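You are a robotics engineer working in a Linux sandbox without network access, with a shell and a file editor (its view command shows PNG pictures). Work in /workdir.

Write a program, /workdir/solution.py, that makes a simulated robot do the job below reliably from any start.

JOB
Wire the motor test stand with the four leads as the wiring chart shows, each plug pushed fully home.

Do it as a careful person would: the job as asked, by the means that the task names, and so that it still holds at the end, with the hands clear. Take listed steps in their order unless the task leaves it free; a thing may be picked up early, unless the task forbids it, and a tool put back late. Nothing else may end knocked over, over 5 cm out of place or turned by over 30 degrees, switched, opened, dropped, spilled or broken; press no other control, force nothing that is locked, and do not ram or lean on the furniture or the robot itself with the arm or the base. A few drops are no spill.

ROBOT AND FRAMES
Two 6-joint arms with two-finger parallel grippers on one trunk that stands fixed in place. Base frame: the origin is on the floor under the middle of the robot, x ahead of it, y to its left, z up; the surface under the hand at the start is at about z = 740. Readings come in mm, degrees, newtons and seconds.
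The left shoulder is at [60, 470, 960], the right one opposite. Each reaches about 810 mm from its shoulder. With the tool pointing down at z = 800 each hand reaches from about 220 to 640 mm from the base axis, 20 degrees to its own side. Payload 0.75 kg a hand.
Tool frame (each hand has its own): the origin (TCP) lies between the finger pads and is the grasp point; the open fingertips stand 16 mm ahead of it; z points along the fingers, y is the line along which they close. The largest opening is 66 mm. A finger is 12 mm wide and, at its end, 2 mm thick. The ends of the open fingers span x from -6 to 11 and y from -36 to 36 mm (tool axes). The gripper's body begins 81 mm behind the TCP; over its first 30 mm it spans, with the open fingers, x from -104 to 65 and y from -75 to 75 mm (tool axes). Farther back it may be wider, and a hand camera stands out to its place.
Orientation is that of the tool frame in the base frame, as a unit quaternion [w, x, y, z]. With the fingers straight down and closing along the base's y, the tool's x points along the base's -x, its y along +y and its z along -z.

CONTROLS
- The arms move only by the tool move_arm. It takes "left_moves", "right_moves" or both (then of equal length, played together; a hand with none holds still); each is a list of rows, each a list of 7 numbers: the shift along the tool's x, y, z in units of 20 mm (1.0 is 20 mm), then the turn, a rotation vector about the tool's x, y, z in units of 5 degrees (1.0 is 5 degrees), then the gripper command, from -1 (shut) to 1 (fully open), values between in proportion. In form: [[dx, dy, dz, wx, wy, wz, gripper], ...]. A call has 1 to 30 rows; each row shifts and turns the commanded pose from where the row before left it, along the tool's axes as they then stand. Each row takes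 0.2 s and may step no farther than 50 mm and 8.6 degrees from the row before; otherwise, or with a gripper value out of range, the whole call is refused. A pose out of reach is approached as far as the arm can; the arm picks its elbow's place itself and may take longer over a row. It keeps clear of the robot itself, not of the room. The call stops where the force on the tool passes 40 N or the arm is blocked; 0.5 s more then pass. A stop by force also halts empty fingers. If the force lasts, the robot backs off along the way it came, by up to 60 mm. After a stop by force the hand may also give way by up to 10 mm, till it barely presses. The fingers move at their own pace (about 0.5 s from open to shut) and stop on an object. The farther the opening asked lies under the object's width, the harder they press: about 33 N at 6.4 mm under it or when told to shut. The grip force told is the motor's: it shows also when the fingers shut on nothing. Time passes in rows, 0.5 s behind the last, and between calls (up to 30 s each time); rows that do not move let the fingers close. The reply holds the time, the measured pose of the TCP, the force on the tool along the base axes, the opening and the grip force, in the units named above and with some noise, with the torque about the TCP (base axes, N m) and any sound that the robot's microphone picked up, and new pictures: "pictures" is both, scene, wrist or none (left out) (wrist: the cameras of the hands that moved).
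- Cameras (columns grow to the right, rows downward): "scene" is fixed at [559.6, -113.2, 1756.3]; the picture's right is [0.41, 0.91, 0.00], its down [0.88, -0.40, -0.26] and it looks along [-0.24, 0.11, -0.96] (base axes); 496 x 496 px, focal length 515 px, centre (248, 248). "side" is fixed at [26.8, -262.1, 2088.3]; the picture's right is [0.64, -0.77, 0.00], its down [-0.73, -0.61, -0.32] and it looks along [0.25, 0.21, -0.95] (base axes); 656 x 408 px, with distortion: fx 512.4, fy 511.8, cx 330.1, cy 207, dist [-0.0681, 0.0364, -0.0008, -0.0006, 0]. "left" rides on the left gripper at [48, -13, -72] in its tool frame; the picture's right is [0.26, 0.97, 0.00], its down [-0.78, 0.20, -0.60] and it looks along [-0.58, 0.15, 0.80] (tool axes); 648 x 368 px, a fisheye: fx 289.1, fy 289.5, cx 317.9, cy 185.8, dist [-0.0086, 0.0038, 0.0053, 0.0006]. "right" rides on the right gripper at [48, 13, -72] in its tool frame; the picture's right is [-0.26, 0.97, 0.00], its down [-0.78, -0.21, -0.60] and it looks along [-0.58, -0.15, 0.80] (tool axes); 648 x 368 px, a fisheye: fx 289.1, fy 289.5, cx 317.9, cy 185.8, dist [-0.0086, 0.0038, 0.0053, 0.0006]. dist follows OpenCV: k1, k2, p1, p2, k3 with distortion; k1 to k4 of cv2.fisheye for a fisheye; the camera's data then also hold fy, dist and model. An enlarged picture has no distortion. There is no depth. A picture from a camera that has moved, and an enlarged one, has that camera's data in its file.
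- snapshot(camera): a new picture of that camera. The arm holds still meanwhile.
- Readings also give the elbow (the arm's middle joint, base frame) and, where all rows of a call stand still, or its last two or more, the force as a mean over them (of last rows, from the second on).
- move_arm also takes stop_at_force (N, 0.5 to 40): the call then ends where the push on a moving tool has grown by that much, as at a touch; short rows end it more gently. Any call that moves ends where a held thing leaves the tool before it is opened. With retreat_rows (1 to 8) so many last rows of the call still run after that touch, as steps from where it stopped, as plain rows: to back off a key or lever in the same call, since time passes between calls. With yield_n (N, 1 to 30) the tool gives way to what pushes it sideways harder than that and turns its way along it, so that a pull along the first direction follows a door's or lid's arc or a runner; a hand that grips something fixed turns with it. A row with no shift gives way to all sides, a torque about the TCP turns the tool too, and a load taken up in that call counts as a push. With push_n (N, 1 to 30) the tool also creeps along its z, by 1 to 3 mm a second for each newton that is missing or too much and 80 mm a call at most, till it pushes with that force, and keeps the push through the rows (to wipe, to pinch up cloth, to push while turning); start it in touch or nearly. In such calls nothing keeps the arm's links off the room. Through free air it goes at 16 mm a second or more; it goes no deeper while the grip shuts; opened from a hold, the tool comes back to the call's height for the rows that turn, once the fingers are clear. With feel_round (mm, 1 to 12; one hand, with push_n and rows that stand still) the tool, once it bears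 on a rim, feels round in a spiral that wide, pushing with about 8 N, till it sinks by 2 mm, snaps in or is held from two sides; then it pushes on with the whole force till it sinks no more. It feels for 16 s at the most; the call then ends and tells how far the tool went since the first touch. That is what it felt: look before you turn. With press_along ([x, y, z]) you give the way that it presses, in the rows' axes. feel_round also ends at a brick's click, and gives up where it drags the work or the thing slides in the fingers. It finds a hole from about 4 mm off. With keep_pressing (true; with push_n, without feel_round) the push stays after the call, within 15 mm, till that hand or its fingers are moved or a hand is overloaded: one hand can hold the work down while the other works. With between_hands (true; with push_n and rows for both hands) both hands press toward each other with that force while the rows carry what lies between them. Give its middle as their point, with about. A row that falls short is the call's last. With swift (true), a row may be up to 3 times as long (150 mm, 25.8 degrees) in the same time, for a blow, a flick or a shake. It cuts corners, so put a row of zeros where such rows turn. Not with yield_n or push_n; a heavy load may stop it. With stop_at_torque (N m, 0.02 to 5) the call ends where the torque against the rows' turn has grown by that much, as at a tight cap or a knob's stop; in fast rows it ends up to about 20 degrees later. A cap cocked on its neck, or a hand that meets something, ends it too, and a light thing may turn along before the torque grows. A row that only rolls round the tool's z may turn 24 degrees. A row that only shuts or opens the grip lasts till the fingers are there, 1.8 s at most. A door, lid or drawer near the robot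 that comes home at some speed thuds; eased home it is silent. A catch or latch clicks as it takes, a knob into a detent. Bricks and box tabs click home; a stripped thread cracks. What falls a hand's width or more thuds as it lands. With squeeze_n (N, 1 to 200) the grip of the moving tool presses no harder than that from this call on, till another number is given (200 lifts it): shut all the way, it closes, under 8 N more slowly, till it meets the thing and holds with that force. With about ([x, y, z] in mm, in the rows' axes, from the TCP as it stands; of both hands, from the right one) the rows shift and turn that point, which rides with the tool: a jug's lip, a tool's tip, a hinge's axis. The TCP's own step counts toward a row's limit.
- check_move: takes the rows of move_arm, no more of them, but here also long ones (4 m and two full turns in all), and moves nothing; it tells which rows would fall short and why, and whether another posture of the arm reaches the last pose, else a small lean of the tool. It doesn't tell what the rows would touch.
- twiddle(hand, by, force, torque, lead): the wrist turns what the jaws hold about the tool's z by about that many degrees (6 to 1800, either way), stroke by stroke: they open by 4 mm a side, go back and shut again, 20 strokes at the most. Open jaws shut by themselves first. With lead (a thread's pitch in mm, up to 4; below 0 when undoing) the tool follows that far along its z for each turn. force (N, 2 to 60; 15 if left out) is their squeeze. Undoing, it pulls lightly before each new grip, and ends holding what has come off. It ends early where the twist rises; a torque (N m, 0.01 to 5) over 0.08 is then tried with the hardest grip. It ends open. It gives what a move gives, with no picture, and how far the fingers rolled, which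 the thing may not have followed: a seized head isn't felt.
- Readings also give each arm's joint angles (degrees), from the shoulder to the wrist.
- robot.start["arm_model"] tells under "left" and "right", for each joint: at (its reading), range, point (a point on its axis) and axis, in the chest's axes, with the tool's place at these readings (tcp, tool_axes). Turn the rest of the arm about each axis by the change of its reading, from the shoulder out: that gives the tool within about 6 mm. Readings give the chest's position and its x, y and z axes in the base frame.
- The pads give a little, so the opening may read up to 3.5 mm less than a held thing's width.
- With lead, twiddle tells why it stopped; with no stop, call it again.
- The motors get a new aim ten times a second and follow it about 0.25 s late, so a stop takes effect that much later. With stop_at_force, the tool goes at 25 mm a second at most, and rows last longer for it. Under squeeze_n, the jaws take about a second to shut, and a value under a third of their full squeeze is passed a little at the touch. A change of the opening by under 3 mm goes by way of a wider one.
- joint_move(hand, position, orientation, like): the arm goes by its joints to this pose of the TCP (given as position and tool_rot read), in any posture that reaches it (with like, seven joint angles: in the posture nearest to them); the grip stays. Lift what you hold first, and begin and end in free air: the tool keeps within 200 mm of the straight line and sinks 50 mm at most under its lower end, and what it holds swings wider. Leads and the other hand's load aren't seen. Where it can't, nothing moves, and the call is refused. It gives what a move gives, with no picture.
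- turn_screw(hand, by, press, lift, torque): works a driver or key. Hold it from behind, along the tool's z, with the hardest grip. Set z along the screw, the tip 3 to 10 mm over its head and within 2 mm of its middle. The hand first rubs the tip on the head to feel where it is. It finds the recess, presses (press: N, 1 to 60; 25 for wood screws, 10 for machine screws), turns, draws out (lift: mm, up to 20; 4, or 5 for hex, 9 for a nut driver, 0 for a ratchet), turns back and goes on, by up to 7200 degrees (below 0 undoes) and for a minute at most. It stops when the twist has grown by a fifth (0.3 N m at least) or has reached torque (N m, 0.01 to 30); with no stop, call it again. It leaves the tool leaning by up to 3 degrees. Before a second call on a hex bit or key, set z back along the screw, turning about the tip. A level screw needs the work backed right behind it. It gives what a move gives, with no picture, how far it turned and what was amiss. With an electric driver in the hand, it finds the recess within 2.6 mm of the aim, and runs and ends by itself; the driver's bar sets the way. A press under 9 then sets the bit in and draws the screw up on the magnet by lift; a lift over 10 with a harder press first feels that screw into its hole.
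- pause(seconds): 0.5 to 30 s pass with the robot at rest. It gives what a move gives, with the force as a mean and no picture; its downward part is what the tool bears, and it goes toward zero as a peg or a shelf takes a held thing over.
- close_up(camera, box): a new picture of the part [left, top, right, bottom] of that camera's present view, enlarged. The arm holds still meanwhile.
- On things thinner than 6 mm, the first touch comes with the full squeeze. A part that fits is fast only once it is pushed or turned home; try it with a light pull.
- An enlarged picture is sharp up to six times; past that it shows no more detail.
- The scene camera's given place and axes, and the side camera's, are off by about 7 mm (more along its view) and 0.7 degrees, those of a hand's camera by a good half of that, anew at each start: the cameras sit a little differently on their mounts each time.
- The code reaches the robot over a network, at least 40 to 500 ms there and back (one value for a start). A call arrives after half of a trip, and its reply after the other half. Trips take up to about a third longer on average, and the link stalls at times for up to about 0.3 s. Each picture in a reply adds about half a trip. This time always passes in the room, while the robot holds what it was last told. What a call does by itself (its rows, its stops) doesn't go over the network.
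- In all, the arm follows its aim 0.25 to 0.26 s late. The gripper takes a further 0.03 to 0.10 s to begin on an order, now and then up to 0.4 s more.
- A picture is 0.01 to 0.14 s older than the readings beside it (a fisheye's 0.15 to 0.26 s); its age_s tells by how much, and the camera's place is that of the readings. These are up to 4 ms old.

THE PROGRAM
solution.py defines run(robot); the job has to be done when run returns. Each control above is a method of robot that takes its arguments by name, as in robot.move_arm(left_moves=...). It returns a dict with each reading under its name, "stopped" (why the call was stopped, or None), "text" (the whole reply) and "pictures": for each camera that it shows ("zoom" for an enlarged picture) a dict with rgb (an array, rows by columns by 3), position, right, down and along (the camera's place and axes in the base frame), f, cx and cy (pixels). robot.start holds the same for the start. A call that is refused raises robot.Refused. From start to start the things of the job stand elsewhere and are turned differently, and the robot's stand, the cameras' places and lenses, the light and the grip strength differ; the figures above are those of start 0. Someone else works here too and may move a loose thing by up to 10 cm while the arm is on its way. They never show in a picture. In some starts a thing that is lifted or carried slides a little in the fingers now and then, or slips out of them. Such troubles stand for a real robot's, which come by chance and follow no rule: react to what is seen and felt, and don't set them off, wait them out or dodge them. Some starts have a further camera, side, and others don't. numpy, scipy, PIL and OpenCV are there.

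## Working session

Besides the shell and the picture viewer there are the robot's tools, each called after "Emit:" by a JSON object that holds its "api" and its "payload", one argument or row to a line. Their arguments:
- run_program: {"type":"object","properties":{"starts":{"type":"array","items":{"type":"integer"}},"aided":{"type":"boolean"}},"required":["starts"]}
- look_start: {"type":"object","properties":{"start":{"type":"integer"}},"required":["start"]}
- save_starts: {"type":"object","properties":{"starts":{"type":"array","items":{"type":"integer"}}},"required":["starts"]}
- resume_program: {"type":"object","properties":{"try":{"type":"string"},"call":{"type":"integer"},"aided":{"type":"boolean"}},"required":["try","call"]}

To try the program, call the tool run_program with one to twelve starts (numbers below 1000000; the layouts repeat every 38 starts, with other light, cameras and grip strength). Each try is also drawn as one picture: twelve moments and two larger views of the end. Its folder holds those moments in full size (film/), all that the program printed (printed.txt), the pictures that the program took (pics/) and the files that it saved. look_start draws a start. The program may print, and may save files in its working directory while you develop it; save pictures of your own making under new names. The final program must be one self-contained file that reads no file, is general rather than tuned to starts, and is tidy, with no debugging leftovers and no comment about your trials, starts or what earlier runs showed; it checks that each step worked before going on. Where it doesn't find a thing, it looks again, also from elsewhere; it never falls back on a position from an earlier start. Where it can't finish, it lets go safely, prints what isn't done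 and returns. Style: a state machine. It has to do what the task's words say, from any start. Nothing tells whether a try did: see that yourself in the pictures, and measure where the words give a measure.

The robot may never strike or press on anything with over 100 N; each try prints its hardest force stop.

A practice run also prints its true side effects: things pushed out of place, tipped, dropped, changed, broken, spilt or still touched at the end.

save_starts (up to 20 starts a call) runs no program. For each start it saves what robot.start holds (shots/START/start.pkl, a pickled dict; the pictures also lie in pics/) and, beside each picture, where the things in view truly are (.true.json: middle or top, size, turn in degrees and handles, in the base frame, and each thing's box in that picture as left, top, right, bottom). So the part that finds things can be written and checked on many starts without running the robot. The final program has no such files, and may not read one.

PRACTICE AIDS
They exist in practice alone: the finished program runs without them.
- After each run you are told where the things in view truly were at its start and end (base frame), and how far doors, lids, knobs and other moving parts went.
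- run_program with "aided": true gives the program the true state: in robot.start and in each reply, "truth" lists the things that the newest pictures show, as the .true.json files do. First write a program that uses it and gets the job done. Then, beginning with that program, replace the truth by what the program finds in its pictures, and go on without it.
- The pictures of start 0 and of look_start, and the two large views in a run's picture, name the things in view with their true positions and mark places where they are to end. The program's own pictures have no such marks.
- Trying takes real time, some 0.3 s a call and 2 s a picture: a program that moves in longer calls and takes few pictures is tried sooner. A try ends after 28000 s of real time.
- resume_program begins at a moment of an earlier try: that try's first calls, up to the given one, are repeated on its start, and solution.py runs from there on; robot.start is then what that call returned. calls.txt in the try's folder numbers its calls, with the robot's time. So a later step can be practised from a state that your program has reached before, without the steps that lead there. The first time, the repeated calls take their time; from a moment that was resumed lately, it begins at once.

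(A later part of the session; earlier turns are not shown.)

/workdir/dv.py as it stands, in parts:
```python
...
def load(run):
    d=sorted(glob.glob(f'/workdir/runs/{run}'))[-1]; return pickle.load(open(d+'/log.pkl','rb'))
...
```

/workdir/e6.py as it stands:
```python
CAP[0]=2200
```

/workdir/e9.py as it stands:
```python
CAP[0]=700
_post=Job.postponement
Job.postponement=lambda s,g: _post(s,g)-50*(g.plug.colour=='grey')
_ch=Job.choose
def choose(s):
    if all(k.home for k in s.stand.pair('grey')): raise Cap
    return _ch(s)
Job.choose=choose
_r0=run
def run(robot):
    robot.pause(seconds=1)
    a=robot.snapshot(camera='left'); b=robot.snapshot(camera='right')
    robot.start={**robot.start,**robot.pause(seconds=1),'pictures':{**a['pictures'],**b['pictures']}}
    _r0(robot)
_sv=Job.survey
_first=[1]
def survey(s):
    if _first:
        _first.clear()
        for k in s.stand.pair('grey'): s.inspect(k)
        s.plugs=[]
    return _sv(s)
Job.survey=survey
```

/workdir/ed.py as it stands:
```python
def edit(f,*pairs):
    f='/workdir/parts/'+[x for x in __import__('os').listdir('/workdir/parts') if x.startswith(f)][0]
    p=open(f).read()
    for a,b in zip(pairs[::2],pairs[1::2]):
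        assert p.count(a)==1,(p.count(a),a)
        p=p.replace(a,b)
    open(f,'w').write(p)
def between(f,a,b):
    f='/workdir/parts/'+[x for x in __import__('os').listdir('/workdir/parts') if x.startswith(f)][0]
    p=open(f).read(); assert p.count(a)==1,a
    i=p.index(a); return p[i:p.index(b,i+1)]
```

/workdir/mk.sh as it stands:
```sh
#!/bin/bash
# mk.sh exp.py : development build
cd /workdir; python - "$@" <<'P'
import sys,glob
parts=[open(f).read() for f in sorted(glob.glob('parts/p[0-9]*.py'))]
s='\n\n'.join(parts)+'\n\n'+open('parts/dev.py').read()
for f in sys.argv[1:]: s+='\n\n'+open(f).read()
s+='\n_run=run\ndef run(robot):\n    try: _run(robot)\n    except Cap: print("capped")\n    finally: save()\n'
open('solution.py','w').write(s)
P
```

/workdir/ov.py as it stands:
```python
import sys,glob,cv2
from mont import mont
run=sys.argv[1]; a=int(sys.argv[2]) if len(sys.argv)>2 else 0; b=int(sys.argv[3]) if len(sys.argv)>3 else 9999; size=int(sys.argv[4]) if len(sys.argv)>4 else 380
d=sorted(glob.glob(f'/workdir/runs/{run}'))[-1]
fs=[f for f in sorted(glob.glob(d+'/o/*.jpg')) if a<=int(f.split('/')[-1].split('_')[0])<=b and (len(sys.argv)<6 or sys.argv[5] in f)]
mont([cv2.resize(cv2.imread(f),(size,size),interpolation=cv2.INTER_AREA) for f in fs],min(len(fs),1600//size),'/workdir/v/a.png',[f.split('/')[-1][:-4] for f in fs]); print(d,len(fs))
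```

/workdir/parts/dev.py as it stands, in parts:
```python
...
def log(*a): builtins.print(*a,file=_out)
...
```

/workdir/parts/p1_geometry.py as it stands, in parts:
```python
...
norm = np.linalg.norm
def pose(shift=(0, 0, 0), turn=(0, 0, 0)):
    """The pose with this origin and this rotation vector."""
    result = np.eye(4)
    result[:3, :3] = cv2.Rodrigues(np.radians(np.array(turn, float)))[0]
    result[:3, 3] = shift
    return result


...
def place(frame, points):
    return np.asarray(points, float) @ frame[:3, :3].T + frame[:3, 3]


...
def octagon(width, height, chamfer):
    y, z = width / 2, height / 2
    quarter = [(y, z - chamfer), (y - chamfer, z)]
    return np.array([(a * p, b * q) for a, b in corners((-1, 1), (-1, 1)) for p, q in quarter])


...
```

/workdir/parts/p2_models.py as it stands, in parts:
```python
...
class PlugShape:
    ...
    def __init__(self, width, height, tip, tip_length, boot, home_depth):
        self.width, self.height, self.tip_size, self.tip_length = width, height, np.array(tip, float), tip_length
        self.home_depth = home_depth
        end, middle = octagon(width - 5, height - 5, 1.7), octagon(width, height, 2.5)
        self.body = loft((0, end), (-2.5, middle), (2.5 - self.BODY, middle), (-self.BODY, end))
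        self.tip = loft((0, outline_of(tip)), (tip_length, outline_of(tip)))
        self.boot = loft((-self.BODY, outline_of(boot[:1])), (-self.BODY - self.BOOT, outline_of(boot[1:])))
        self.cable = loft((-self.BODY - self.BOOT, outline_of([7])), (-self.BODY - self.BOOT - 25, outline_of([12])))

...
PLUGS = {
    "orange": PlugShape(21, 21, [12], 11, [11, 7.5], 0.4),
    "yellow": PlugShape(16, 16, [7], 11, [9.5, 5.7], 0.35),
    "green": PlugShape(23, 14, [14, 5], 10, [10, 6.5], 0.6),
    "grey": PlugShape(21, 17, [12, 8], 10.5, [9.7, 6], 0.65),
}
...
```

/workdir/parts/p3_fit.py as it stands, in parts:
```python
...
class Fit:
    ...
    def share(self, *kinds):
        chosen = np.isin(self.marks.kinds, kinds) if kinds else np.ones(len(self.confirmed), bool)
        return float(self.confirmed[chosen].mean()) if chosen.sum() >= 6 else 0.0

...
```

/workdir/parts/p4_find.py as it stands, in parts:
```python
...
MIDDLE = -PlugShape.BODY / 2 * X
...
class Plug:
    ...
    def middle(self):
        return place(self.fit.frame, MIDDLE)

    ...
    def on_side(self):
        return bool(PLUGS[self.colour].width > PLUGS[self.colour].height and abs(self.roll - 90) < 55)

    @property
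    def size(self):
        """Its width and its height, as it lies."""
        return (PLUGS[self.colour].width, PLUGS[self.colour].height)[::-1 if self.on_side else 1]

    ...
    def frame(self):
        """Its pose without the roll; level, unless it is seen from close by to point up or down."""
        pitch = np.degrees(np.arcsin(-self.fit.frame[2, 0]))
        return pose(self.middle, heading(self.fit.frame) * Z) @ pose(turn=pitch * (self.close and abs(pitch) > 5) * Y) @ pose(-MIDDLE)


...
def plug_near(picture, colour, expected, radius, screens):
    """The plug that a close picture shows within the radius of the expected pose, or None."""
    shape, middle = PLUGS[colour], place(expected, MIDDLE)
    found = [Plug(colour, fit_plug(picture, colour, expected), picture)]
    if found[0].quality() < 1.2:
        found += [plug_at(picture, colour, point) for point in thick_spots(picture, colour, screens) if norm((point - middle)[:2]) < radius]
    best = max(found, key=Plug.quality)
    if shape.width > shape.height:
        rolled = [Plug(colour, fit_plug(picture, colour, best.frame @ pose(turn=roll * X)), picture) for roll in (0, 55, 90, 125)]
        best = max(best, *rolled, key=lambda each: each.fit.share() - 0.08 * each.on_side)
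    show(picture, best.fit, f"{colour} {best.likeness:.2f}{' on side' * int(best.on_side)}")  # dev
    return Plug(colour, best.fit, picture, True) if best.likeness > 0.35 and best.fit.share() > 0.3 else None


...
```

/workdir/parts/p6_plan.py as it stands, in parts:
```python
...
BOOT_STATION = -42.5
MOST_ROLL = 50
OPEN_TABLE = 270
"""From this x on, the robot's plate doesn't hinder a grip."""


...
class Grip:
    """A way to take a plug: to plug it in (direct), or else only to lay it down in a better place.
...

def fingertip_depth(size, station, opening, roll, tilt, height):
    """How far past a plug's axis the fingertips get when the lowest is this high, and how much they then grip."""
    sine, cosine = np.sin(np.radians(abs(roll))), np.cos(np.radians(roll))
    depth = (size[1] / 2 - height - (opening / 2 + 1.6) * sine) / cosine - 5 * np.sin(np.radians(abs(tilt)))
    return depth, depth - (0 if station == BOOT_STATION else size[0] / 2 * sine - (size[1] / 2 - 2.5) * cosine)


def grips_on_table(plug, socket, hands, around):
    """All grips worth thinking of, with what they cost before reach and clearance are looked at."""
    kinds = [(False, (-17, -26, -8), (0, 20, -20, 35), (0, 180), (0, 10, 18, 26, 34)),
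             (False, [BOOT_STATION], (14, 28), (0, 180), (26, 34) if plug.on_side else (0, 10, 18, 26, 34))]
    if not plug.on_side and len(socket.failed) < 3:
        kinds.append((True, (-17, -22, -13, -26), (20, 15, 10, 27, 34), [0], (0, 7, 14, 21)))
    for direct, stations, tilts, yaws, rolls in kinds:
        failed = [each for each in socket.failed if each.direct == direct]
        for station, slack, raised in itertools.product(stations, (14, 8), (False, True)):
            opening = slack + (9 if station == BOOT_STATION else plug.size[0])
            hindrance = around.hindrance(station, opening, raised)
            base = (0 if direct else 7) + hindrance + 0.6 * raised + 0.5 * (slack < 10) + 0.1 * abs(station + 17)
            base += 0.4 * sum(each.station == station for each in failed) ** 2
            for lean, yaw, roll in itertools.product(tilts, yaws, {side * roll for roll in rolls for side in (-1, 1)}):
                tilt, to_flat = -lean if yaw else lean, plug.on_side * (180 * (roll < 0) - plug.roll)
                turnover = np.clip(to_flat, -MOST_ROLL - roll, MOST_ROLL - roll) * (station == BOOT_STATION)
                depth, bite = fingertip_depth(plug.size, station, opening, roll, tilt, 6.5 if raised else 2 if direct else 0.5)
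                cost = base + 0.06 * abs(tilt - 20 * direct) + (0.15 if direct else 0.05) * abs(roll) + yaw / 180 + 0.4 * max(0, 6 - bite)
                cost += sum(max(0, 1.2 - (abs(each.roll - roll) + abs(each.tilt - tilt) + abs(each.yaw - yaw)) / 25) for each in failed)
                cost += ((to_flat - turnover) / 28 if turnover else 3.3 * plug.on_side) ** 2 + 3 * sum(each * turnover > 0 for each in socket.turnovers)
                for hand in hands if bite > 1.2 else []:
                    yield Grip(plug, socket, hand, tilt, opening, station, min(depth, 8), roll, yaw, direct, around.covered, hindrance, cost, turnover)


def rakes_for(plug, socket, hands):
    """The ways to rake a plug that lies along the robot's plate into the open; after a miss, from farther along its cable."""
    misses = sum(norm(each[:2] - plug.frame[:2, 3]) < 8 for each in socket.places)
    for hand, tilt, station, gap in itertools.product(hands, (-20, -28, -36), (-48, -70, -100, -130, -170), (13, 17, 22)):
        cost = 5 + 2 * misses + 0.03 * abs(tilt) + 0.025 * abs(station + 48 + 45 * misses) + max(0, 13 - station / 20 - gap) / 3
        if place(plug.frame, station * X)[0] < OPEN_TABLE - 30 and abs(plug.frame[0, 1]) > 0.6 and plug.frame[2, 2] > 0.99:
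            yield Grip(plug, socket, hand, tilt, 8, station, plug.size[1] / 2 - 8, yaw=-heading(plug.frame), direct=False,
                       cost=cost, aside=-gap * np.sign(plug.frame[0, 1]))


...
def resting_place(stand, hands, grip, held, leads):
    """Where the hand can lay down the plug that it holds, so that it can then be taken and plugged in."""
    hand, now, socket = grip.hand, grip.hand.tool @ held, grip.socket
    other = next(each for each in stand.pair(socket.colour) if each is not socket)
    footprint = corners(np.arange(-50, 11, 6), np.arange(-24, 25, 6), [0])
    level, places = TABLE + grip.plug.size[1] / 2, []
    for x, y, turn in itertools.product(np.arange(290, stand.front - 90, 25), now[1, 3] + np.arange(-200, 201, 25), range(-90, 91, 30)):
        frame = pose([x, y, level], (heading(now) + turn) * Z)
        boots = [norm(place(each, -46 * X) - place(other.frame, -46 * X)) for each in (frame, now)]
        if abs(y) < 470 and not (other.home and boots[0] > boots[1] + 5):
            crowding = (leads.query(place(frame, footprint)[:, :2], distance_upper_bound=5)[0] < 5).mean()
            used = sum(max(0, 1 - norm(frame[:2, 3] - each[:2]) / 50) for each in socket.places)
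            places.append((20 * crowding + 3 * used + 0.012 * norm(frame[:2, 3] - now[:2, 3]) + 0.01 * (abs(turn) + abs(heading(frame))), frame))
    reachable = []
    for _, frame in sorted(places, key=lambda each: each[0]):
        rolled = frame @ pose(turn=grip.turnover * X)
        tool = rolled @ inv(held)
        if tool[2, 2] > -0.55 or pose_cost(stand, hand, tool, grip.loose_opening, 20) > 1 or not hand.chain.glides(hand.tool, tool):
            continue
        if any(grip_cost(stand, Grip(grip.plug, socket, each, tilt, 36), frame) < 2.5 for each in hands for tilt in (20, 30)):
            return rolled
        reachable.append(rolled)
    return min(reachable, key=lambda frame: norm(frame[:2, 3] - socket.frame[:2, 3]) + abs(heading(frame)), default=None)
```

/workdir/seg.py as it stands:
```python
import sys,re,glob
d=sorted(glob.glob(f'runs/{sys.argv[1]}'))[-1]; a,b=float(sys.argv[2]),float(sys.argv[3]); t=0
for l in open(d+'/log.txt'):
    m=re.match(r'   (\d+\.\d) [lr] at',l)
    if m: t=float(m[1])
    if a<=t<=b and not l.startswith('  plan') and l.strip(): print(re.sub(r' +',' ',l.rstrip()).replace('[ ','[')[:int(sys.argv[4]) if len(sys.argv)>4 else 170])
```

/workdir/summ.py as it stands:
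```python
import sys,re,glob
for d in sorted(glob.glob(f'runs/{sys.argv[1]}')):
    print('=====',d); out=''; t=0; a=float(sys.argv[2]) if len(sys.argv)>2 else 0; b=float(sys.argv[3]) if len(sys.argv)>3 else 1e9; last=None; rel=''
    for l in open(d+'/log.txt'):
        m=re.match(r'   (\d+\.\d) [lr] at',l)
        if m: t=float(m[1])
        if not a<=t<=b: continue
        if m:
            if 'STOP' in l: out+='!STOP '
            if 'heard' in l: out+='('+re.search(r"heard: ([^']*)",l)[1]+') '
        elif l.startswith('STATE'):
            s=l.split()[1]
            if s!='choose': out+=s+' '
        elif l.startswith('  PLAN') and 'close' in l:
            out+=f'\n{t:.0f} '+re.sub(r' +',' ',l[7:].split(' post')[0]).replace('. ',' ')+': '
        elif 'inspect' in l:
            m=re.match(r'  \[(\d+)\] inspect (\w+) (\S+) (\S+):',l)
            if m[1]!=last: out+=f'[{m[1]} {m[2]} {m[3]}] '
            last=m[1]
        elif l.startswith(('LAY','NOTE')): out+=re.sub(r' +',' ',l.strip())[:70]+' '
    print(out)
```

View /workdir/v/a.png

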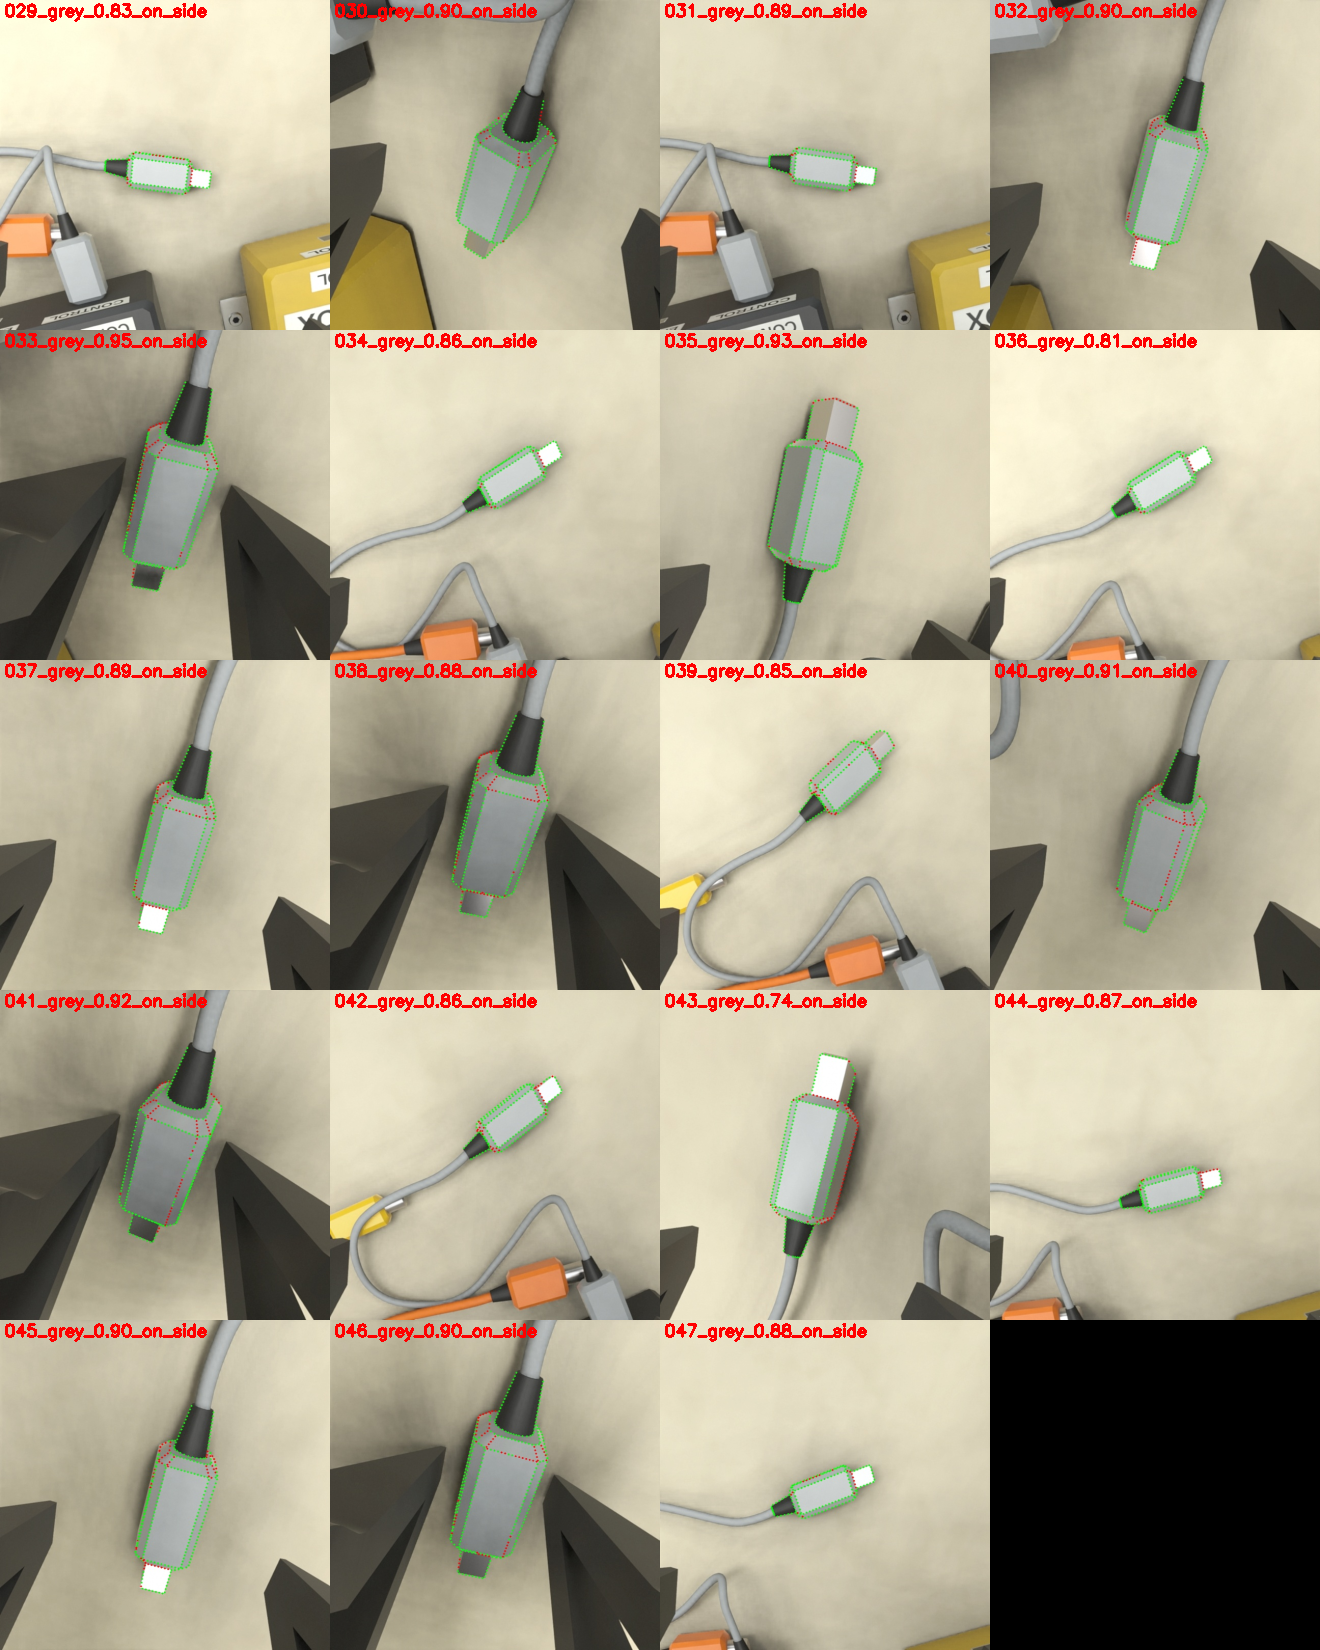

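```bash
cd /workdir && python - <<'E'
import glob,json,collections,numpy as np
D=collections.defaultdict(list)
for d in sorted(glob.glob('shots/*')):
    P=collections.defaultdict(list)
    for f in glob.glob(d+'/**/*.true.json',recursive=True):
        j=json.load(open(f)); j=j if isinstance(j,list) else j.get('things',j)
        for t in j:
            if 'plug' in t['name']:
                m=np.array(t['middle'])
                if all(np.linalg.norm(m-x)>5 for x in P[t['name']]): P[t['name']].append(m)
    for k,v in P.items():
        if len(v)==2: D[k].append(np.linalg.norm(v[0]-v[1]))
for k,v in D.items(): print(k,len(v),np.round(np.percentile(v,[0,25,50,75,100])))
E
grep -h -A3 "GRASP error" runs/035_start49/log.txt | cut -c1-150 | head -20; python summ.py '035*' | cut -c1-260; grep -n " 34[0-9]\.\| 33[0-9]\." runs/038_start75/calls.txt | cut -c1-100 | head -20
```

```text
GRASP error [-0.61  0.02 -0.35]
   300.9 l at [329.5 237.4 757.5] 1 err [ 0.8 -1.4 -0.6] F [-3.7  4.5  5. ] w 2.2 g 28.6  
STATE lift
   302.6 l at [329.  229.6 818.2] 4 err [-1.7  2.2 -1.3] F [ 0.6  2.4 -7.5] w 2.2 g 29.2  
--
GRASP error [ 0.37  0.17 -0.82]
   339.7 l at [312.6 299.5 757.5] 1 err [ 0.6  0.1 -0.2] F [-4.9  2.7  3.2] w 19.6 g 29.3  
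STATE lift
   341.4 l at [307.5 293.5 816.9] 4 err [ 0.5  2.3 -2.7] F [-0.6  1.  -6.8] w 19.6 g 29.2  
--
GRASP error [ 0.31 -0.19 -0.89]
   416.7 l at [458.1 186.4 785.9] 1 err [ 0.7 -0.3 -0.9] F [-4.8  0.9  4.6] w 19.6 g 29.3  
STATE push
  [45] both: share 0.76 n 248 cost 0.0 [479.8 186.3 775.7] hd -1.0 [-0.  -0.2]
===== runs/035_start49
prepare find_devices survey approach 
286 grey [337 265 749.] -> jog b t0f0 left SHIFT st -42 op 17 dep 3.7 roll -42 tilt 0 yaw 180 hind 0.0 cost 14.0: grasp lift lay_down LAY at [340. 273.73 750.5 ] 6.844948627081266 approach 
321 grey [317 299 745.] -> jog b t1f0 left direct st -17 op 35 dep 4.8 roll 0 tilt 20 yaw 0 hind 0.0 cost 0.0: grasp lift carry align push (snap) release [41 grey -0.17] approach 
398 grey [463 185 772.] -> servo t0f0 left direct st -17.0 op 35 dep 4.0 roll 0.0 tilt 20 yaw 0.0 hind 0.0 cost 0.7: grasp push release [52 grey 0.08] 
262:262 331.6 s move_arm
263:263 333.4 s move_arm
264:264 334.4 s move_arm
265:265 336.5 s move_arm
266:266 341.9 s move_arm
267:267 343.0 s pause
268:268 343.1 s close_up
269:269 345.8 s move_arm
270:270 347.2 s move_arm
271:271 348.3 s pause
272:272 348.4 s close_up
273:273 349.7 s move_armTraceback (most recent call last):
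  File "<stdin>", line 9, in <module>
KeyError: 'middle'
```

```bash
cd /workdir && f=$(ls shots/11/*/*.true.json shots/11/*.true.json 2>/dev/null | head -1); head -c 900 $f; echo; ls shots | wc -l
```

```text
{"time_s": 0.0, "things": [{"name": "orange lead", "centre": [371.0, -156.0, 746.0], "corners": [[360.0, 13.0, 752.0], [370.0, -326.0, 750.0], [370.0, -326.0, 750.0], [360.0, 13.0, 752.0]], "top_z": 753.0, "box": [-5, -46, 215, 94]}, {"name": "orange plug", "centre": [357.0, 46.0, 751.0], "size": [21.0, 21.0, 46.0], "yaw": 5.0, "tilt": 88, "foot_top_z": [740.0, 762.0], "box": [197, 20, 252, 50]}, {"name": "orange plug", "centre": [369.0, -359.0, 750.0], "size": [21.0, 21.0, 46.0], "yaw": 178.0, "tilt": 90, "foot_top_z": [740.0, 761.0]}, {"name": "grey lead", "centre": [386.0, 87.0, 744.0], "corners": [[348.0, 230.0, 748.0], [425.0, -57.0, 748.0], [425.0, -57.0, 748.0], [348.0, 230.0, 748.0]], "top_z": 749.0, "box": [145, 53, 385, 85]}, {"name": "grey plug", "centre": [345.0, 262.0, 748.0], "size": [21.0, 17.0, 45.0], "yaw": 5.0, "tilt": 90, "foot_top_z": [740.0, 757.0], "box": [383, 59, 
38
```

```bash
cd /workdir && python - <<'E'
import glob,json,collections,numpy as np
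D=collections.defaultdict(list)
for d in sorted(glob.glob('shots/*')):
    P=collections.defaultdict(list)
    for f in glob.glob(d+'/**/*.true.json',recursive=True):
        for t in json.load(open(f))['things']:
            if 'plug' in t['name']:
                m=np.array(t['centre'])
                if all(np.linalg.norm(m-x)>5 for x in P[t['name']]): P[t['name']].append(m)
    for k,v in P.items():
        if len(v)==2: D[k].append(np.linalg.norm(v[0]-v[1]))
for k,v in D.items(): print(k,len(v),np.round(np.percentile(v,[0,25,50,75,100])))
E
```

```text
orange plug 38 [396. 406. 406. 406. 407.]
grey plug 38 [292. 364. 364. 365. 366.]
yellow plug 38 [500. 505. 506. 506. 507.]
green plug 38 [602. 624. 625. 625. 626.]
```

```bash
cd /workdir && python - <<'E'
from ed import *
edit('p6','''not (other.home and boots[0] > boots[1] + 5):''','''not (other.home and boots[0] > max(boots[1] + 5, EASY_SPAN)):''',
'''MOST_ROLL = 50
''','''MOST_ROLL = 50
EASY_SPAN = 220
"""With its boots this far apart, even the shortest lead is slack."""
''',
'''else 3.3 * plug.on_side) ** 2''','''else 5 * plug.on_side) ** 2''')
E
./mk.sh e9.py && python -c "import solution"
```

```text
(no output)
```

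Emit:
{"api": "resume_program", "payload": {
  "try": "036_start75",
  "call": 137
}}

```text
start 75: the program ran to its end; ended at 456 s after 213 calls; force stops 0; side effects: none; picture: runs/039_start75/film.png
truly, at the start (base frame, mm): orange lead middle [456.0, -39.0, 745.0]; orange plug middle [493.0, 161.0, 750.0], turned -13.0 degrees; orange plug middle [428.0, -240.0, 750.0], turned 174.0 degrees; grey lead middle [432.0, 61.0, 744.0]; grey plug middle [465.0, 240.0, 748.0], turned -11.0 degrees; grey plug middle [384.0, -115.0, 748.0], turned 160.0 degrees; yellow lead middle [402.0, -167.0, 743.0]; yellow plug middle [415.0, 85.0, 748.0], turned -4.0 degrees; yellow plug middle [382.0, -419.0, 748.0], turned 176.0 degrees; green lead middle [243.0, -21.0, 743.0]; green plug middle [245.0, 292.0, 747.0], turned -1.0 degrees; green plug middle [237.0, -333.0, 747.0], turned 179.0 degrees
truly, at the end (base frame, mm): orange lead middle [456.0, -39.0, 745.0]; orange plug middle [493.0, 161.0, 750.0], turned -13.0 degrees; orange plug middle [428.0, -240.0, 750.0], turned 174.0 degrees; grey lead middle [426.0, 242.0, 765.0]; grey plug middle [518.0, 320.0, 776.0], turned 90.0 degrees; grey plug middle [518.0, 185.0, 776.0], turned -90.0 degrees; yellow lead middle [402.0, -167.0, 743.0]; yellow plug middle [415.0, 85.0, 748.0], turned -4.0 degrees; yellow plug middle [382.0, -419.0, 748.0], turned 176.0 degrees; green lead middle [262.0, -25.0, 743.0]; green plug middle [378.0, 251.0, 747.0], turned -44.0 degrees; green plug middle [237.0, -333.0, 747.0], turned 179.0 degrees; wiring chart middle [768.0, 62.0, 873.0], turned -91.0 degrees
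capped
```

```bash
cd /workdir && python summ.py '039*' | cut -c1-320 | head -50; python seg.py 039_start75 284 400 150
```

```text
===== runs/039_start75
prepare find_devices survey [17 grey -0.11] [18 grey -0.16] [19 grey 0.89] [20 grey 5.54] approach 
285 grey [479 240 748.] -> jog b t0f0 left SHIFT st -42.5 op 17 dep 5.0 roll -26 tilt 14 yaw 0 hind 0.0 cost 16.9: grasp lift lay_down LAY at [415. 258.2 750.5] 9.88696245306204 approach 
313 grey [396 297 751.] -> jog b t1f0 left SHIFT st -42.5 op 17 dep 5.0 roll -26 tilt -14 yaw 180 hind 0.0 cost 16.6: grasp lift lay_down LAY at [365. 316.29 750.5 ] 21.07083089322299 approach 
344 grey [344 332 751.] -> jog b t2f0 left SHIFT st -42.5 op 17 dep 4.0 roll 34 tilt 14 yaw 0 hind 0.0 cost 17.6: grasp lift lay_down LAY at [365. 326.02 750.5 ] 2.313505770473988 approach 
376 grey [352 335 751.] -> jog b t3f0 left RAKE22 st -170 op 8 dep 2.5 roll 0.0 tilt -28 yaw -36.92832306811692 hind 0.0 cost 8.9: rake approach 
396 grey [379 343 747.] -> jog b t4f0 left direct st -17 op 35 dep 4.8 roll 0 tilt 20 yaw 0 hind 0.0 cost 0.0: grasp lift carry align push (snap) release [51 grey -0.19] 
 284.6 l at [497.1 225. 937.7] 7 err [-3.6 -5.9 -5.7] F [-14.3 8.8 -3.1] w 65.6 g 0.0
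 [29] grey 0.83 on side: share 0.92 n 175 cost 0.0 [484.5 255.7 748. ] hd 69.9 [90.1 -0.1]
STATE choose
 PLAN grey [479. 240. 748.] -> jog b t0f0 left SHIFT st -42.5 op 17 dep 5.0 roll -26 tilt 14 yaw 0 hind 0.0 cost 16.9 post -53.0 close
STATE grasp
 290.5 l at [444.7 222.1 880.1] 18 err [-1.1 1.6 2.2] F [7.9 -7.1 -2.1] w 51.6 g 0.0
 292.1 l at [446. 220.4 799.4] 4 err [0.3 -0.2 1.5] F [0.3 -0.2 2.9] w 51.6 g 0.0
 [30] grey 0.90 on side: share 0.91 n 286 cost 0.0 [481.9 258.2 749.5] hd 69.7 [89.9 -0.7]
 294.6 l at [444.7 219.6 798.2] 1 err [-1. -0.9 0.3] F [-1.3 0.3 2.3] w 16.5 g 0.1
 295.7 l at [455.7 219.2 772.1] 2 err [-0.1 0.8 0.8] F [-6.6 4.3 4.8] w 16.5 g 0.2
 297.3 l at [462.8 215.6 759.1] 5 err [1.3 -0.7 0.4] F [-6.4 3.5 8.6] w 17.0 g 0.5
 298.5 l at [463.3 214.7 759. ] 3 err [1.8 -1.6 0.3] F [5. -5.9 -4.6] w 16.5 g 0.0
GRASP error [-0.92 -2.26 0.34]
 299.6 l at [462.5 215.8 758.3] 1 err [1. -0.6 -0.4] F [6.7 -6. 0. ] w 2.2 g 22.2
STATE lift
 301.0 l at [434.5 216.1 812.6] 4 err [1. 0.3 -1.4] F [5.9 -6.5 -5.2] w 2.2 g 21.8
STATE lay_down
LAY at [415. 258.2 750.5] 9.88696245306204
 305.9 l at [369.5 243. 775.7] 21 err [-0.9 0. 3.6] F [-4.5 8.1 5. ] w 2.2 g 22.4
 307.8 l at [371. 242.7 759.5] 6 err [0.6 -0.3 -0.6] F [-5.7 7.2 4.4] w 2.2 g 22.0
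 308.8 l at [371.4 242.3 759.3] 1 err [1. -0.7 -0.8] F [-6.6 8.1 5.4] w 16.2 g 0.0
 310.8 l at [369.2 220.6 886. ] 7 err [-1.6 1.5 -4. ] F [0.4 1.3 -4.8] w 16.2 g 0.1
STATE approach
 313.4 l at [417.3 243.3 947.9] 10 err [-0.5 0.4 0.4] F [8.3 -6.5 -1.3] w 65.9 g 0.0
 [31] grey 0.92 on side: share 0.92 n 188 cost 2.1 [406.9 310.4 751.2] hd 51.6 [135. -0.4]
STATE choose
 PLAN grey [396. 297. 751.] -> jog b t1f0 left SHIFT st -42.5 op 17 dep 5.0 roll -26 tilt -14 yaw 180 hind 0.0 cost 16.6 post -53.0 close
STATE grasp
 318.6 l at [361.2 288.8 884.5] 15 err [2.2 -0.4 3.7] F [6.3 -4.9 -2.8] w 52.1 g 0.1
 320.9 l at [360.5 288.6 802.6] 8 err [1.5 -0.6 1.7] F [1.5 -0.5 3.3] w 52.1 g 0.0
 [32] grey 0.99 on side: share 0.88 n 307 cost 2.1 [401.7 305.7 749.7] hd 50.9 [135. 0.5]
 323.6 l at [357.8 289.8 800. ] 1 err [-1.2 0.6 -0.9] F [-0.3 2.7 0.4] w 17.0 g 0.0
 325.0 l at [365.8 275. 774.4] 4 err [1.6 -1.5 2.4] F [-3.3 3.6 4.6] w 17.0 g 0.1
 326.9 l at [368.7 271.3 759.2] 6 err [-0.1 -1.3 -0.2] F [-3.2 4. 5.6] w 17.0 g 0.1
 328.1 l at [368.5 271.9 759.3] 3 err [-0.4 -0.7 -0.2] F [-1.2 0. -4.9] w 17.0 g 0.0
GRASP error [-0.79 -0.14 -0.19]
 329.1 l at [368.8 272.6 759.3] 1 err [-0. 0. -0.2] F [-1.6 0.9 0. ] w 2.4 g 21.9
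STATE lift
 331.1 l at [343.4 283.1 815.3] 7 err [2. 1.4 0.3] F [5.7 -3.6 -6.5] w 2.4 g 22.3
STATE lay_down
LAY at [365. 316.29 750.5 ] 21.07083089322299
 335.2 l at [317.3 295. 774.8] 17 err [-5.7 -1.5 1.5] F [1.8 0.5 3.1] w 2.4 g 22.0
 336.9 l at [321. 296.6 760. ] 5 err [-1.9 0.1 -1.3] F [-2.1 1.6 4.4] w 2.4 g 21.9
 337.9 l at [322.7 295.7 759.6] 1 err [-0.2 -0.8 -1.7] F [0.9 -1.1 3.6] w 16.5 g 0.0
 339.9 l at [321.9 286.3 888. ] 7 err [-0.6 0.9 -2. ] F [-0.5 1.6 -4.4] w 16.5 g 0.1
STATE approach
 344.4 l at [367.4 297.5 948.4] 19 err [-2. -1.5 1. ] F [-1.1 0.8 -4.8] w 65.9 g 0.0
 [33] grey 0.95 on side: share 0.94 n 187 cost 5.4 [352. 346.6 750.9] hd 61.6 [141.2 -0.2]
STATE choose
 PLAN grey [344. 332. 751.] -> jog b t2f0 left SHIFT st -42.5 op 17 dep 4.0 roll 34 tilt 14 yaw 0 hind 0.0 cost 17.6 post -53.0 close
STATE grasp
 349.4 l at [358.7 290. 877.7] 14 err [1. -0.7 0.1] F [-7.9 6.4 1.6] w 52.1 g 0.1
 350.9 l at [358.1 289.9 798.9] 4 err [0.3 -0.8 1.3] F [1.5 -0.5 3.5] w 52.1 g 0.0
 [34] grey 0.75 on side: share 0.87 n 285 cost 29.3 [350.4 349.6 751.8] hd 61.8 [-37.9 0.1]
 353.4 l at [357. 290.9 796.9] 1 err [-0.7 0.1 -0.6] F [-2. 3.5 2.9] w 17.0 g 0.0
 354.5 l at [342.5 301.1 775.2] 2 err [1.4 -1. 2.2] F [1.5 -1.7 3.1] w 17.0 g 0.1
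 356.3 l at [334.8 306.2 761.4] 6 err [0.6 0.5 0. ] F [1.9 -0.8 3.7] w 17.0 g 0.1
GRASP error [0.77 -0.31 0.05]
 357.3 l at [333.7 306.4 760.4] 1 err [-0.5 0.7 -0.9] F [-2.4 0.3 2.7] w 2.4 g 22.4
STATE lift
 358.8 l at [359.7 282.6 808. ] 4 err [0.2 1.4 -3.8] F [0.2 1. -5.7] w 2.4 g 21.7
STATE lay_down
LAY at [365. 326.02 750.5 ] 2.313505770473988
 365.6 l at [322.4 326.3 823. ] 36 err [3.7 -5.7 50.9] F [1.8 -1.9 3.9] w 2.4 g 22.4
 367.4 l at [320.3 330.9 776.9] 36 err [1.6 -1.1 4.8] F [-4.1 1. 5. ] w 2.4 g 22.5
 369.2 l at [319.3 331.1 759.8] 6 err [0.5 -0.9 -0.3] F [-3. -0.5 5.9] w 2.4 g 21.7
 370.2 l at [319.6 331. 759.8] 1 err [0.8 -1. -0.3] F [-4.7 -1.6 5.7] w 16.5 g 0.0
 372.9 l at [313. 352.5 887.8] 10 err [-1.2 -1.1 -2.2] F [-1.2 -2.2 -6.1] w 16.5 g 0.1
STATE approach
 375.8 l at [368.3 316.1 948.2] 11 err [-0.3 1.1 0.7] F [-7.7 4.9 -1.6] w 65.9 g 0.1
 [35] grey 0.92 on side: share 0.94 n 187 cost 6.0 [366.1 344.9 750.9] hd 36.9 [142.2 -0. ]
STATE choose
 PLAN grey [352. 335. 751.] -> jog b t3f0 left RAKE22 st -170 op 8 dep 2.5 roll 0.0 tilt -28 yaw -36.92832306811692 hind 0.0 cost 8.9 post -53.0 close
STATE rake
 379.1 l at [242. 262.2 889.7] 5 err [2.5 1.9 2.2] F [1.9 -1.3 3.3] w 8.1 g 0.1
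 380.7 l at [236.8 260.8 776.7] 5 err [-2.7 0.5 0.2] F [0.3 0.4 3.2] w 8.1 g 0.1
 382.3 l at [226.4 258.8 774.3] 5 err [1.9 -1.6 -2.3] F [6.3 -4.7 -4.4] w 8.1 g 0.1
 383.9 l at [226.3 258.5 764.5] 5 err [-0.1 -0.3 2. ] F [-4.8 4. 3.8] w 8.1 g 0.0
 387.6 l at [226.6 258.3 758.9] wipe err [0.3 -0.5 -3.6] F [-4.5 5.2 8. ] w 8.1 g 0.6
 391.2 l at [341.5 225.8 754.5] wipe err [115.1 -33. -8. ] F [-8.6 4.6 4. ] w 8.1 g 0.2
 392.2 l at [338.6 227. 774.2] 2 err [2.1 1.2 -5.2] F [8.5 -4.5 -5.6] w 8.1 g 0.0
 394.1 l at [344.9 228.2 888.5] 6 err [-1.1 0.9 -1.5] F [-0.5 -0.2 -5.5] w 8.1 g 0.0
STATE approach
 394.9 l at [344. 228.6 889. ] restated err [-2. 1.3 -1. ] F [3.4 -2.8 -2.3] w 8.1 g 0.0
 396.5 l at [400.4 325.5 945.5] 5 err [-3.5 -0.2 -2.3] F [9.5 -4.7 0. ] w 65.9 g 0.0
 [36] grey 0.77: share 0.89 n 195 cost 3.8 [390.7 355.2 746.9] hd 46.6 [-13.6 -0.2]
STATE choose
 PLAN grey [379. 343. 747.] -> jog b t4f0 left direct st -17 op 35 dep 4.8 roll 0 tilt 20 yaw 0 hind 0.0 cost 0.0 post -52.8 close
STATE grasp
```

```bash
cd /workdir && python - <<'E'
import glob,re,collections
n=collections.Counter()
for f in sorted(glob.glob('runs/0[23]*/log.txt')):
    out=[]
    for l in open(f):
        m=re.match(r'\s+\[(\d+)\] (orange|yellow|green|grey) ([\d.]+)( on side)?: share ([\d.]+).*hd (\S+) \[\s*(\S+)\s+(\S+)\s*\]',l)
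        if m:
            n[m[2]]+=1; r=float(m[7])
            if abs((r+90)%180-90)>10: out.append(f'{m[1]}:{m[2][:4]}{r:.0f}/{m[5]}')
    if out and not any(k in f for k in('038','039','start49','start75')): print(f[5:16],*out)
print(n)
E
```

```text
020_start0/ 379:oran24/0.12 532:yell-20/0.92 533:yell-19/0.90 534:yell-20/0.88
020_start2/ 827:gree139/0.66 828:gree14/0.17 829:gree139/0.67
020_start6/ 631:gree-37/0.11
020_start9/ 682:oran-29/0.17 726:yell26/0.82 727:yell25/0.88 728:yell24/0.86 736:yell-15/0.77 738:yell-15/0.78 740:yell-15/0.78 742:yell-12/0.79 942:oran33/0.57 943:oran-30/0.79 1024:gree16/0.48 1025:gree14/0.24 1026:gree86/0.72 1027:gree93/0.64 1028:gree90/0.52 1029:gree91/0.81 1030:gree91/0.87 1031:gree90/0.78 1033:gree93/0.81 1034:gree90/0.86 1035:gree92/0.76 1038:gree90/0.55 1039:gree-77/0.58 1040:gree-85/0.42 1042:gree-82/0.38 1245:grey89/0.88 1246:grey90/0.83 1247:grey90/0.77 1249:grey90/0.72 1251:grey12/0.18 1277:yell25/0.72 1278:yell25/0.80 1279:yell25/0.85
022_start1/ 149:grey21/0.76 150:grey22/0.73 151:grey23/0.64
022_start12 54:grey12/0.71
022_start15 175:yell61/0.88
022_start26 40:grey17/0.25 49:grey14/0.87 50:grey15/0.79 51:grey14/0.64
024_start1/ 44:grey-16/0.08 137:gree-11/0.82 138:gree-10/0.80
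024_start23 26:grey12/0.52
029_start23 36:grey12/0.48
030_start20 91:yell37/0.72 92:yell-23/0.80 93:yell-23/0.03
036_start72 65:yell-27/0.91 66:yell-27/0.91 67:yell-27/0.83
Counter({'grey': 528, 'green': 527, 'yellow': 468, 'orange': 445})
```

```bash
cd /workdir && python - <<'E'
from ed import *
edit('p2','''        self.home_depth = home_depth
''','''        self.home_depth, self.oblong = home_depth, width > height
''')
edit('p4','''        return bool(PLUGS[self.colour].width > PLUGS[self.colour].height and abs(self.roll - 90) < 55)
''','''        return bool(PLUGS[self.colour].oblong and abs(self.roll - 90) < 38)

    @cached_property
    def lean(self):
        """How far it is rolled out of lying squarely on a face, as it is when it rests on a bevel."""
        period = 180 if PLUGS[self.colour].oblong else 90
        lean = (self.roll - 90 * self.on_side + period / 2) % period - period / 2
        return lean if self.close and abs(lean) > 12 and self.fit.share() > 0.65 else 0.0

    @cached_property
    def axis_height(self):
        """How high its axis lies over the table."""
        return (octagon(*self.size, 2.5) @ pose(turn=self.lean * X)[2, 1:3]).max()
''',
'''    shape, middle = PLUGS[colour], place(expected, MIDDLE)
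    found =''','''    middle = place(expected, MIDDLE)
    found =''',
'''    if shape.width > shape.height:
''','''    if PLUGS[colour].oblong:
''',
'''for roll in (0, 55, 90, 125)]''','''for roll in (0, 45, 90, 135)]''',
'''each.fit.share() - 0.08 * each.on_side)''','''each.fit.share() - 0.08 * (abs(each.roll - 90) < 60))''')
edit('p6',between('p6','def fingertip_depth','def rakes_for'),'''def fingertip_depth(plug, station, opening, roll, tilt, height):
    """How far past a plug's axis the fingertips get when the lowest is this high, and how much they then grip."""
    roll, tilt, skew = np.radians(np.abs([roll, tilt, roll - plug.lean]))
    depth = (plug.axis_height - height - (opening / 2 + 1.6) * np.sin(roll)) / np.cos(roll) - 5 * np.sin(tilt)
    corner = plug.size[0] / 2 * np.sin(skew) - (plug.size[1] / 2 - 2.5) * np.cos(skew)
    return depth, depth - corner * (station != BOOT_STATION)


def turnover_for(plug, socket, station, roll):
    """By how much a grip with this roll can roll the plug toward lying flat, and what the rest costs."""
    if not plug.on_side or station != BOOT_STATION:
        return 0.0, 25.0 * plug.on_side
    needed = 180 * (roll < 0) - plug.roll
    turnover = np.clip(needed, -MOST_ROLL - roll, MOST_ROLL - roll)
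    return turnover, ((needed - turnover) / 28) ** 2 + 3 * sum(each * turnover > 0 for each in socket.turnovers)


def grips_on_table(plug, socket, hands, around):
    """All grips worth thinking of, with what they cost before reach and clearance are looked at."""
    rolls = (-34, -26, -18, -10, 0, 10, 18, 26, 34)
    kinds = [(False, (-17, -26, -8), (0, 20, -20, 35), (0, 180), rolls),
             (False, [BOOT_STATION], (14, 28), (0, 180), [roll for roll in rolls if abs(roll) > 20 or not plug.on_side])]
    if not plug.on_side and len(socket.failed) < 3:
        kinds.append((True, (-17, -22, -13, -26), (20, 15, 10, 27, 34), [0], [roll for roll in range(-35, 36, 7) if abs(roll - plug.lean) < 25]))
    for direct, stations, tilts, yaws, rolls in kinds:
        failed = [each for each in socket.failed if each.direct == direct]
        for station, slack, raised in itertools.product(stations, (14, 8), (False, True)):
            opening = slack + (9 if station == BOOT_STATION else plug.size[0])
            hindrance = around.hindrance(station, opening, raised)
            base = (0 if direct else 7) + hindrance + 0.6 * raised + 0.5 * (slack < 10) + 0.1 * abs(station + 17)
            base += 0.4 * sum(each.station == station for each in failed) ** 2
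            for slant, yaw, roll in itertools.product(tilts, yaws, rolls):
                tilt, skew = -slant if yaw else slant, abs(roll - plug.lean)
                depth, bite = fingertip_depth(plug, station, opening, roll, tilt, 6.5 if raised else 2 if direct else 0.5)
                turnover, cost = turnover_for(plug, socket, station, roll)
                cost += base + 0.06 * abs(tilt - 20 * direct) + 0.05 * abs(roll) + 0.1 * skew * direct + yaw / 180 + 0.4 * max(0, 6 - bite)
                cost += sum(max(0, 1.2 - (abs(each.roll - roll) + abs(each.tilt - tilt) + abs(each.yaw - yaw)) / 25) for each in failed)
                for hand in hands if bite > 1.2 else []:
                    yield Grip(plug, socket, hand, tilt, opening, station, min(depth, 8), roll, yaw, direct, around.covered, hindrance, cost, turnover)


''',
'''    misses = sum(norm(each[:2] - plug.frame[:2, 3]) < 8 for each in socket.places)
''','''    if plug.middle[0] > OPEN_TABLE or abs(plug.frame[0, 1]) < 0.6 or plug.frame[2, 2] < 0.99:
        return
    misses = sum(norm(each[:2] - plug.frame[:2, 3]) < 8 for each in socket.places)
''',
''' < OPEN_TABLE - 30 and abs(plug.frame[0, 1]) > 0.6 and plug.frame[2, 2] > 0.99:''',''' < OPEN_TABLE - 30:''')
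E
./mk.sh e9.py && python -c "import solution"; grep -n " 31[0-2]\." runs/039_start75/calls.txt; python ov.py 039_start75 29 37 330
```

```text
247:247 310.8 s move_arm
/workdir/runs/039_start75 9
```

Emit:
{"api": "resume_program", "payload": {
  "try": "039_start75",
  "call": 247
}}

```text
start 75: the program ran to its end; ended at 485 s after 146 calls; force stops 0; side effects: none; picture: runs/040_start75/film.png
truly, at the start (base frame, mm): orange lead middle [456.0, -39.0, 745.0]; orange plug middle [493.0, 161.0, 750.0], turned -13.0 degrees; orange plug middle [428.0, -240.0, 750.0], turned 174.0 degrees; grey lead middle [432.0, 61.0, 744.0]; grey plug middle [465.0, 240.0, 748.0], turned -11.0 degrees; grey plug middle [384.0, -115.0, 748.0], turned 160.0 degrees; yellow lead middle [402.0, -167.0, 743.0]; yellow plug middle [415.0, 85.0, 748.0], turned -4.0 degrees; yellow plug middle [382.0, -419.0, 748.0], turned 176.0 degrees; green lead middle [243.0, -21.0, 743.0]; green plug middle [245.0, 292.0, 747.0], turned -1.0 degrees; green plug middle [237.0, -333.0, 747.0], turned 179.0 degrees
truly, at the end (base frame, mm): orange lead middle [456.0, -39.0, 745.0]; orange plug middle [493.0, 161.0, 750.0], turned -13.0 degrees; orange plug middle [428.0, -240.0, 750.0], turned 174.0 degrees; grey lead middle [424.0, 245.0, 766.0]; grey plug middle [518.0, 320.0, 776.0], turned 90.0 degrees; grey plug middle [518.0, 185.0, 776.0], turned -90.0 degrees; yellow lead middle [402.0, -167.0, 743.0]; yellow plug middle [415.0, 85.0, 748.0], turned -4.0 degrees; yellow plug middle [382.0, -419.0, 748.0], turned 176.0 degrees; green lead middle [243.0, -21.0, 743.0]; green plug middle [245.0, 292.0, 747.0], turned -1.0 degrees; green plug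 middle [237.0, -333.0, 747.0], turned 179.0 degrees; wiring chart middle [768.0, 62.0, 873.0], turned -91.0 degrees
capped
```

```bash
cd /workdir && python summ.py '040*' | cut -c1-320 | head -50; python seg.py 040_start75 425 455 150
```

```text
===== runs/040_start75
prepare find_devices survey [17 grey 0.01] [18 grey 5.29] [19 grey 1.07] [20 grey 5.45] approach 
429 grey [396 297 750.] -> jog b t0f0 left direct st -17 op 35 dep 1.7 roll -21 tilt 15 yaw 0 hind 0.0 cost 5.0: grasp lift carry align push (snap) release [43 grey -0.24] 
 427.2 r at [310.7 -368.9 1068.7] 1 err [0.9 1.1 0.1] F [8.1 2.3 3.4] w 65.9 g 0.0
 428.8 l at [415.9 285.8 946.6] 5 err [-2. -3.2 -1. ] F [-8.7 6.1 -1.6] w 65.9 g 0.1
 [29] grey 0.94: share 0.91 n 164 cost 0.0 [407.1 310.8 750.3] hd 51.4 [134.8 0.2]
STATE choose
 PLAN grey [396. 297. 750.] -> jog b t0f0 left direct st -17 op 35 dep 1.7 roll -21 tilt 15 yaw 0 hind 0.0 cost 5.0 post -52.8 close
STATE grasp
 433.9 l at [377.6 306.1 888.8] 14 err [0.1 -1.3 3.6] F [7.9 -4.3 -2.4] w 52.1 g 0.0
 435.8 l at [375.4 304.3 805.1] 6 err [-2.1 -3.1 -0.2] F [2. -0.2 3.7] w 52.1 g 0.1
 [30] grey 0.94: share 0.87 n 305 cost 0.0 [406.2 313.3 752. ] hd 51.3 [134.9 -0. ]
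 438.3 l at [374.8 304.3 804.5] 1 err [-2.7 -3.1 -0.8] F [0.8 -2.1 0.7] w 35.1 g 0.0
 439.7 l at [383.8 302. 778.1] 4 err [-1.4 -1. 0.3] F [-3.8 1.7 4.7] w 35.1 g 0.0
 441.3 l at [389.1 298.7 764.5] 5 err [-0. -1.2 -0.3] F [-4.8 1.8 5.2] w 35.1 g 0.0
 [31] grey 0.88: share 0.87 n 324 cost 0.0 [405.8 313.5 751.9] hd 51.1 [134.9 0.1]
GRASP error [-0.6 -1.03 0.43]
 443.8 l at [390.8 297.7 765.6] 1 err [1.7 -2.2 0.8] F [-2.2 2.4 4.5] w 20.8 g 21.7
STATE lift
 445.9 l at [369.6 308.7 823.4] 7 err [2.4 5. -0. ] F [6.1 -3.7 -5.1] w 20.5 g 21.4
 [32] held: share 0.79 n 283 cost 3.5 [387.1 322.1 809.3] hd 51.5 [-29.1 -0.5]
HELD [-7.4 0.36 -0.48] [0.7 -0.38 -2.93]
STATE carry
 451.3 l at [451.5 323. 821.1] 17 err [-1.8 1.6 -5.3] F [-8.4 2.6 1.3] w 20.5 g 21.6
STATE align
 [33] both: share 0.81 n 223 cost 0.0 [473.7 325.7 805.3] hd 1.3 [0.6 0.1]
 [33] both: share 1.00 n 166 cost 0.0 [528.7 322.8 775.1] hd 0.5 [-0.1 0.1]
REL [-44.6 3.52 30.08] [0.67 -0.08 0.79] held [-16.93 -0.24 21.78] [-7.27 0.09 -0.19]
 453.9 l at [471.4 320.8 791.6] 2 err [-0.9 0.5 -0.1] F [-8.8 3. 2.6] w 20.5 g 21.9
 454.7 l at [486.6 319.3 791.4] 1 err [0.3 -1.2 -0.3] F [-8.9 4.7 1.1] w 20.5 g 22.0
 [34] both: share 0.75 n 269 cost 0.0 [508.7 321.7 775.7] hd 0.8 [0.1 0. ]
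 [34] both: share 1.00 n 266 cost 0.0 [529.2 323.2 774.8] hd 0.5 [0. 0.1]
REL [-10.06 -1.22 0.86] [0.09 -0.08 0.3 ] held [-16.8 -0.3 21.6] [-7.24 0.19 -0.21]
```

```bash
cd /workdir && ./mk.sh e6.py && python -c "import solution" && cp -r parts parts_old6
```

```text
(no output)
```

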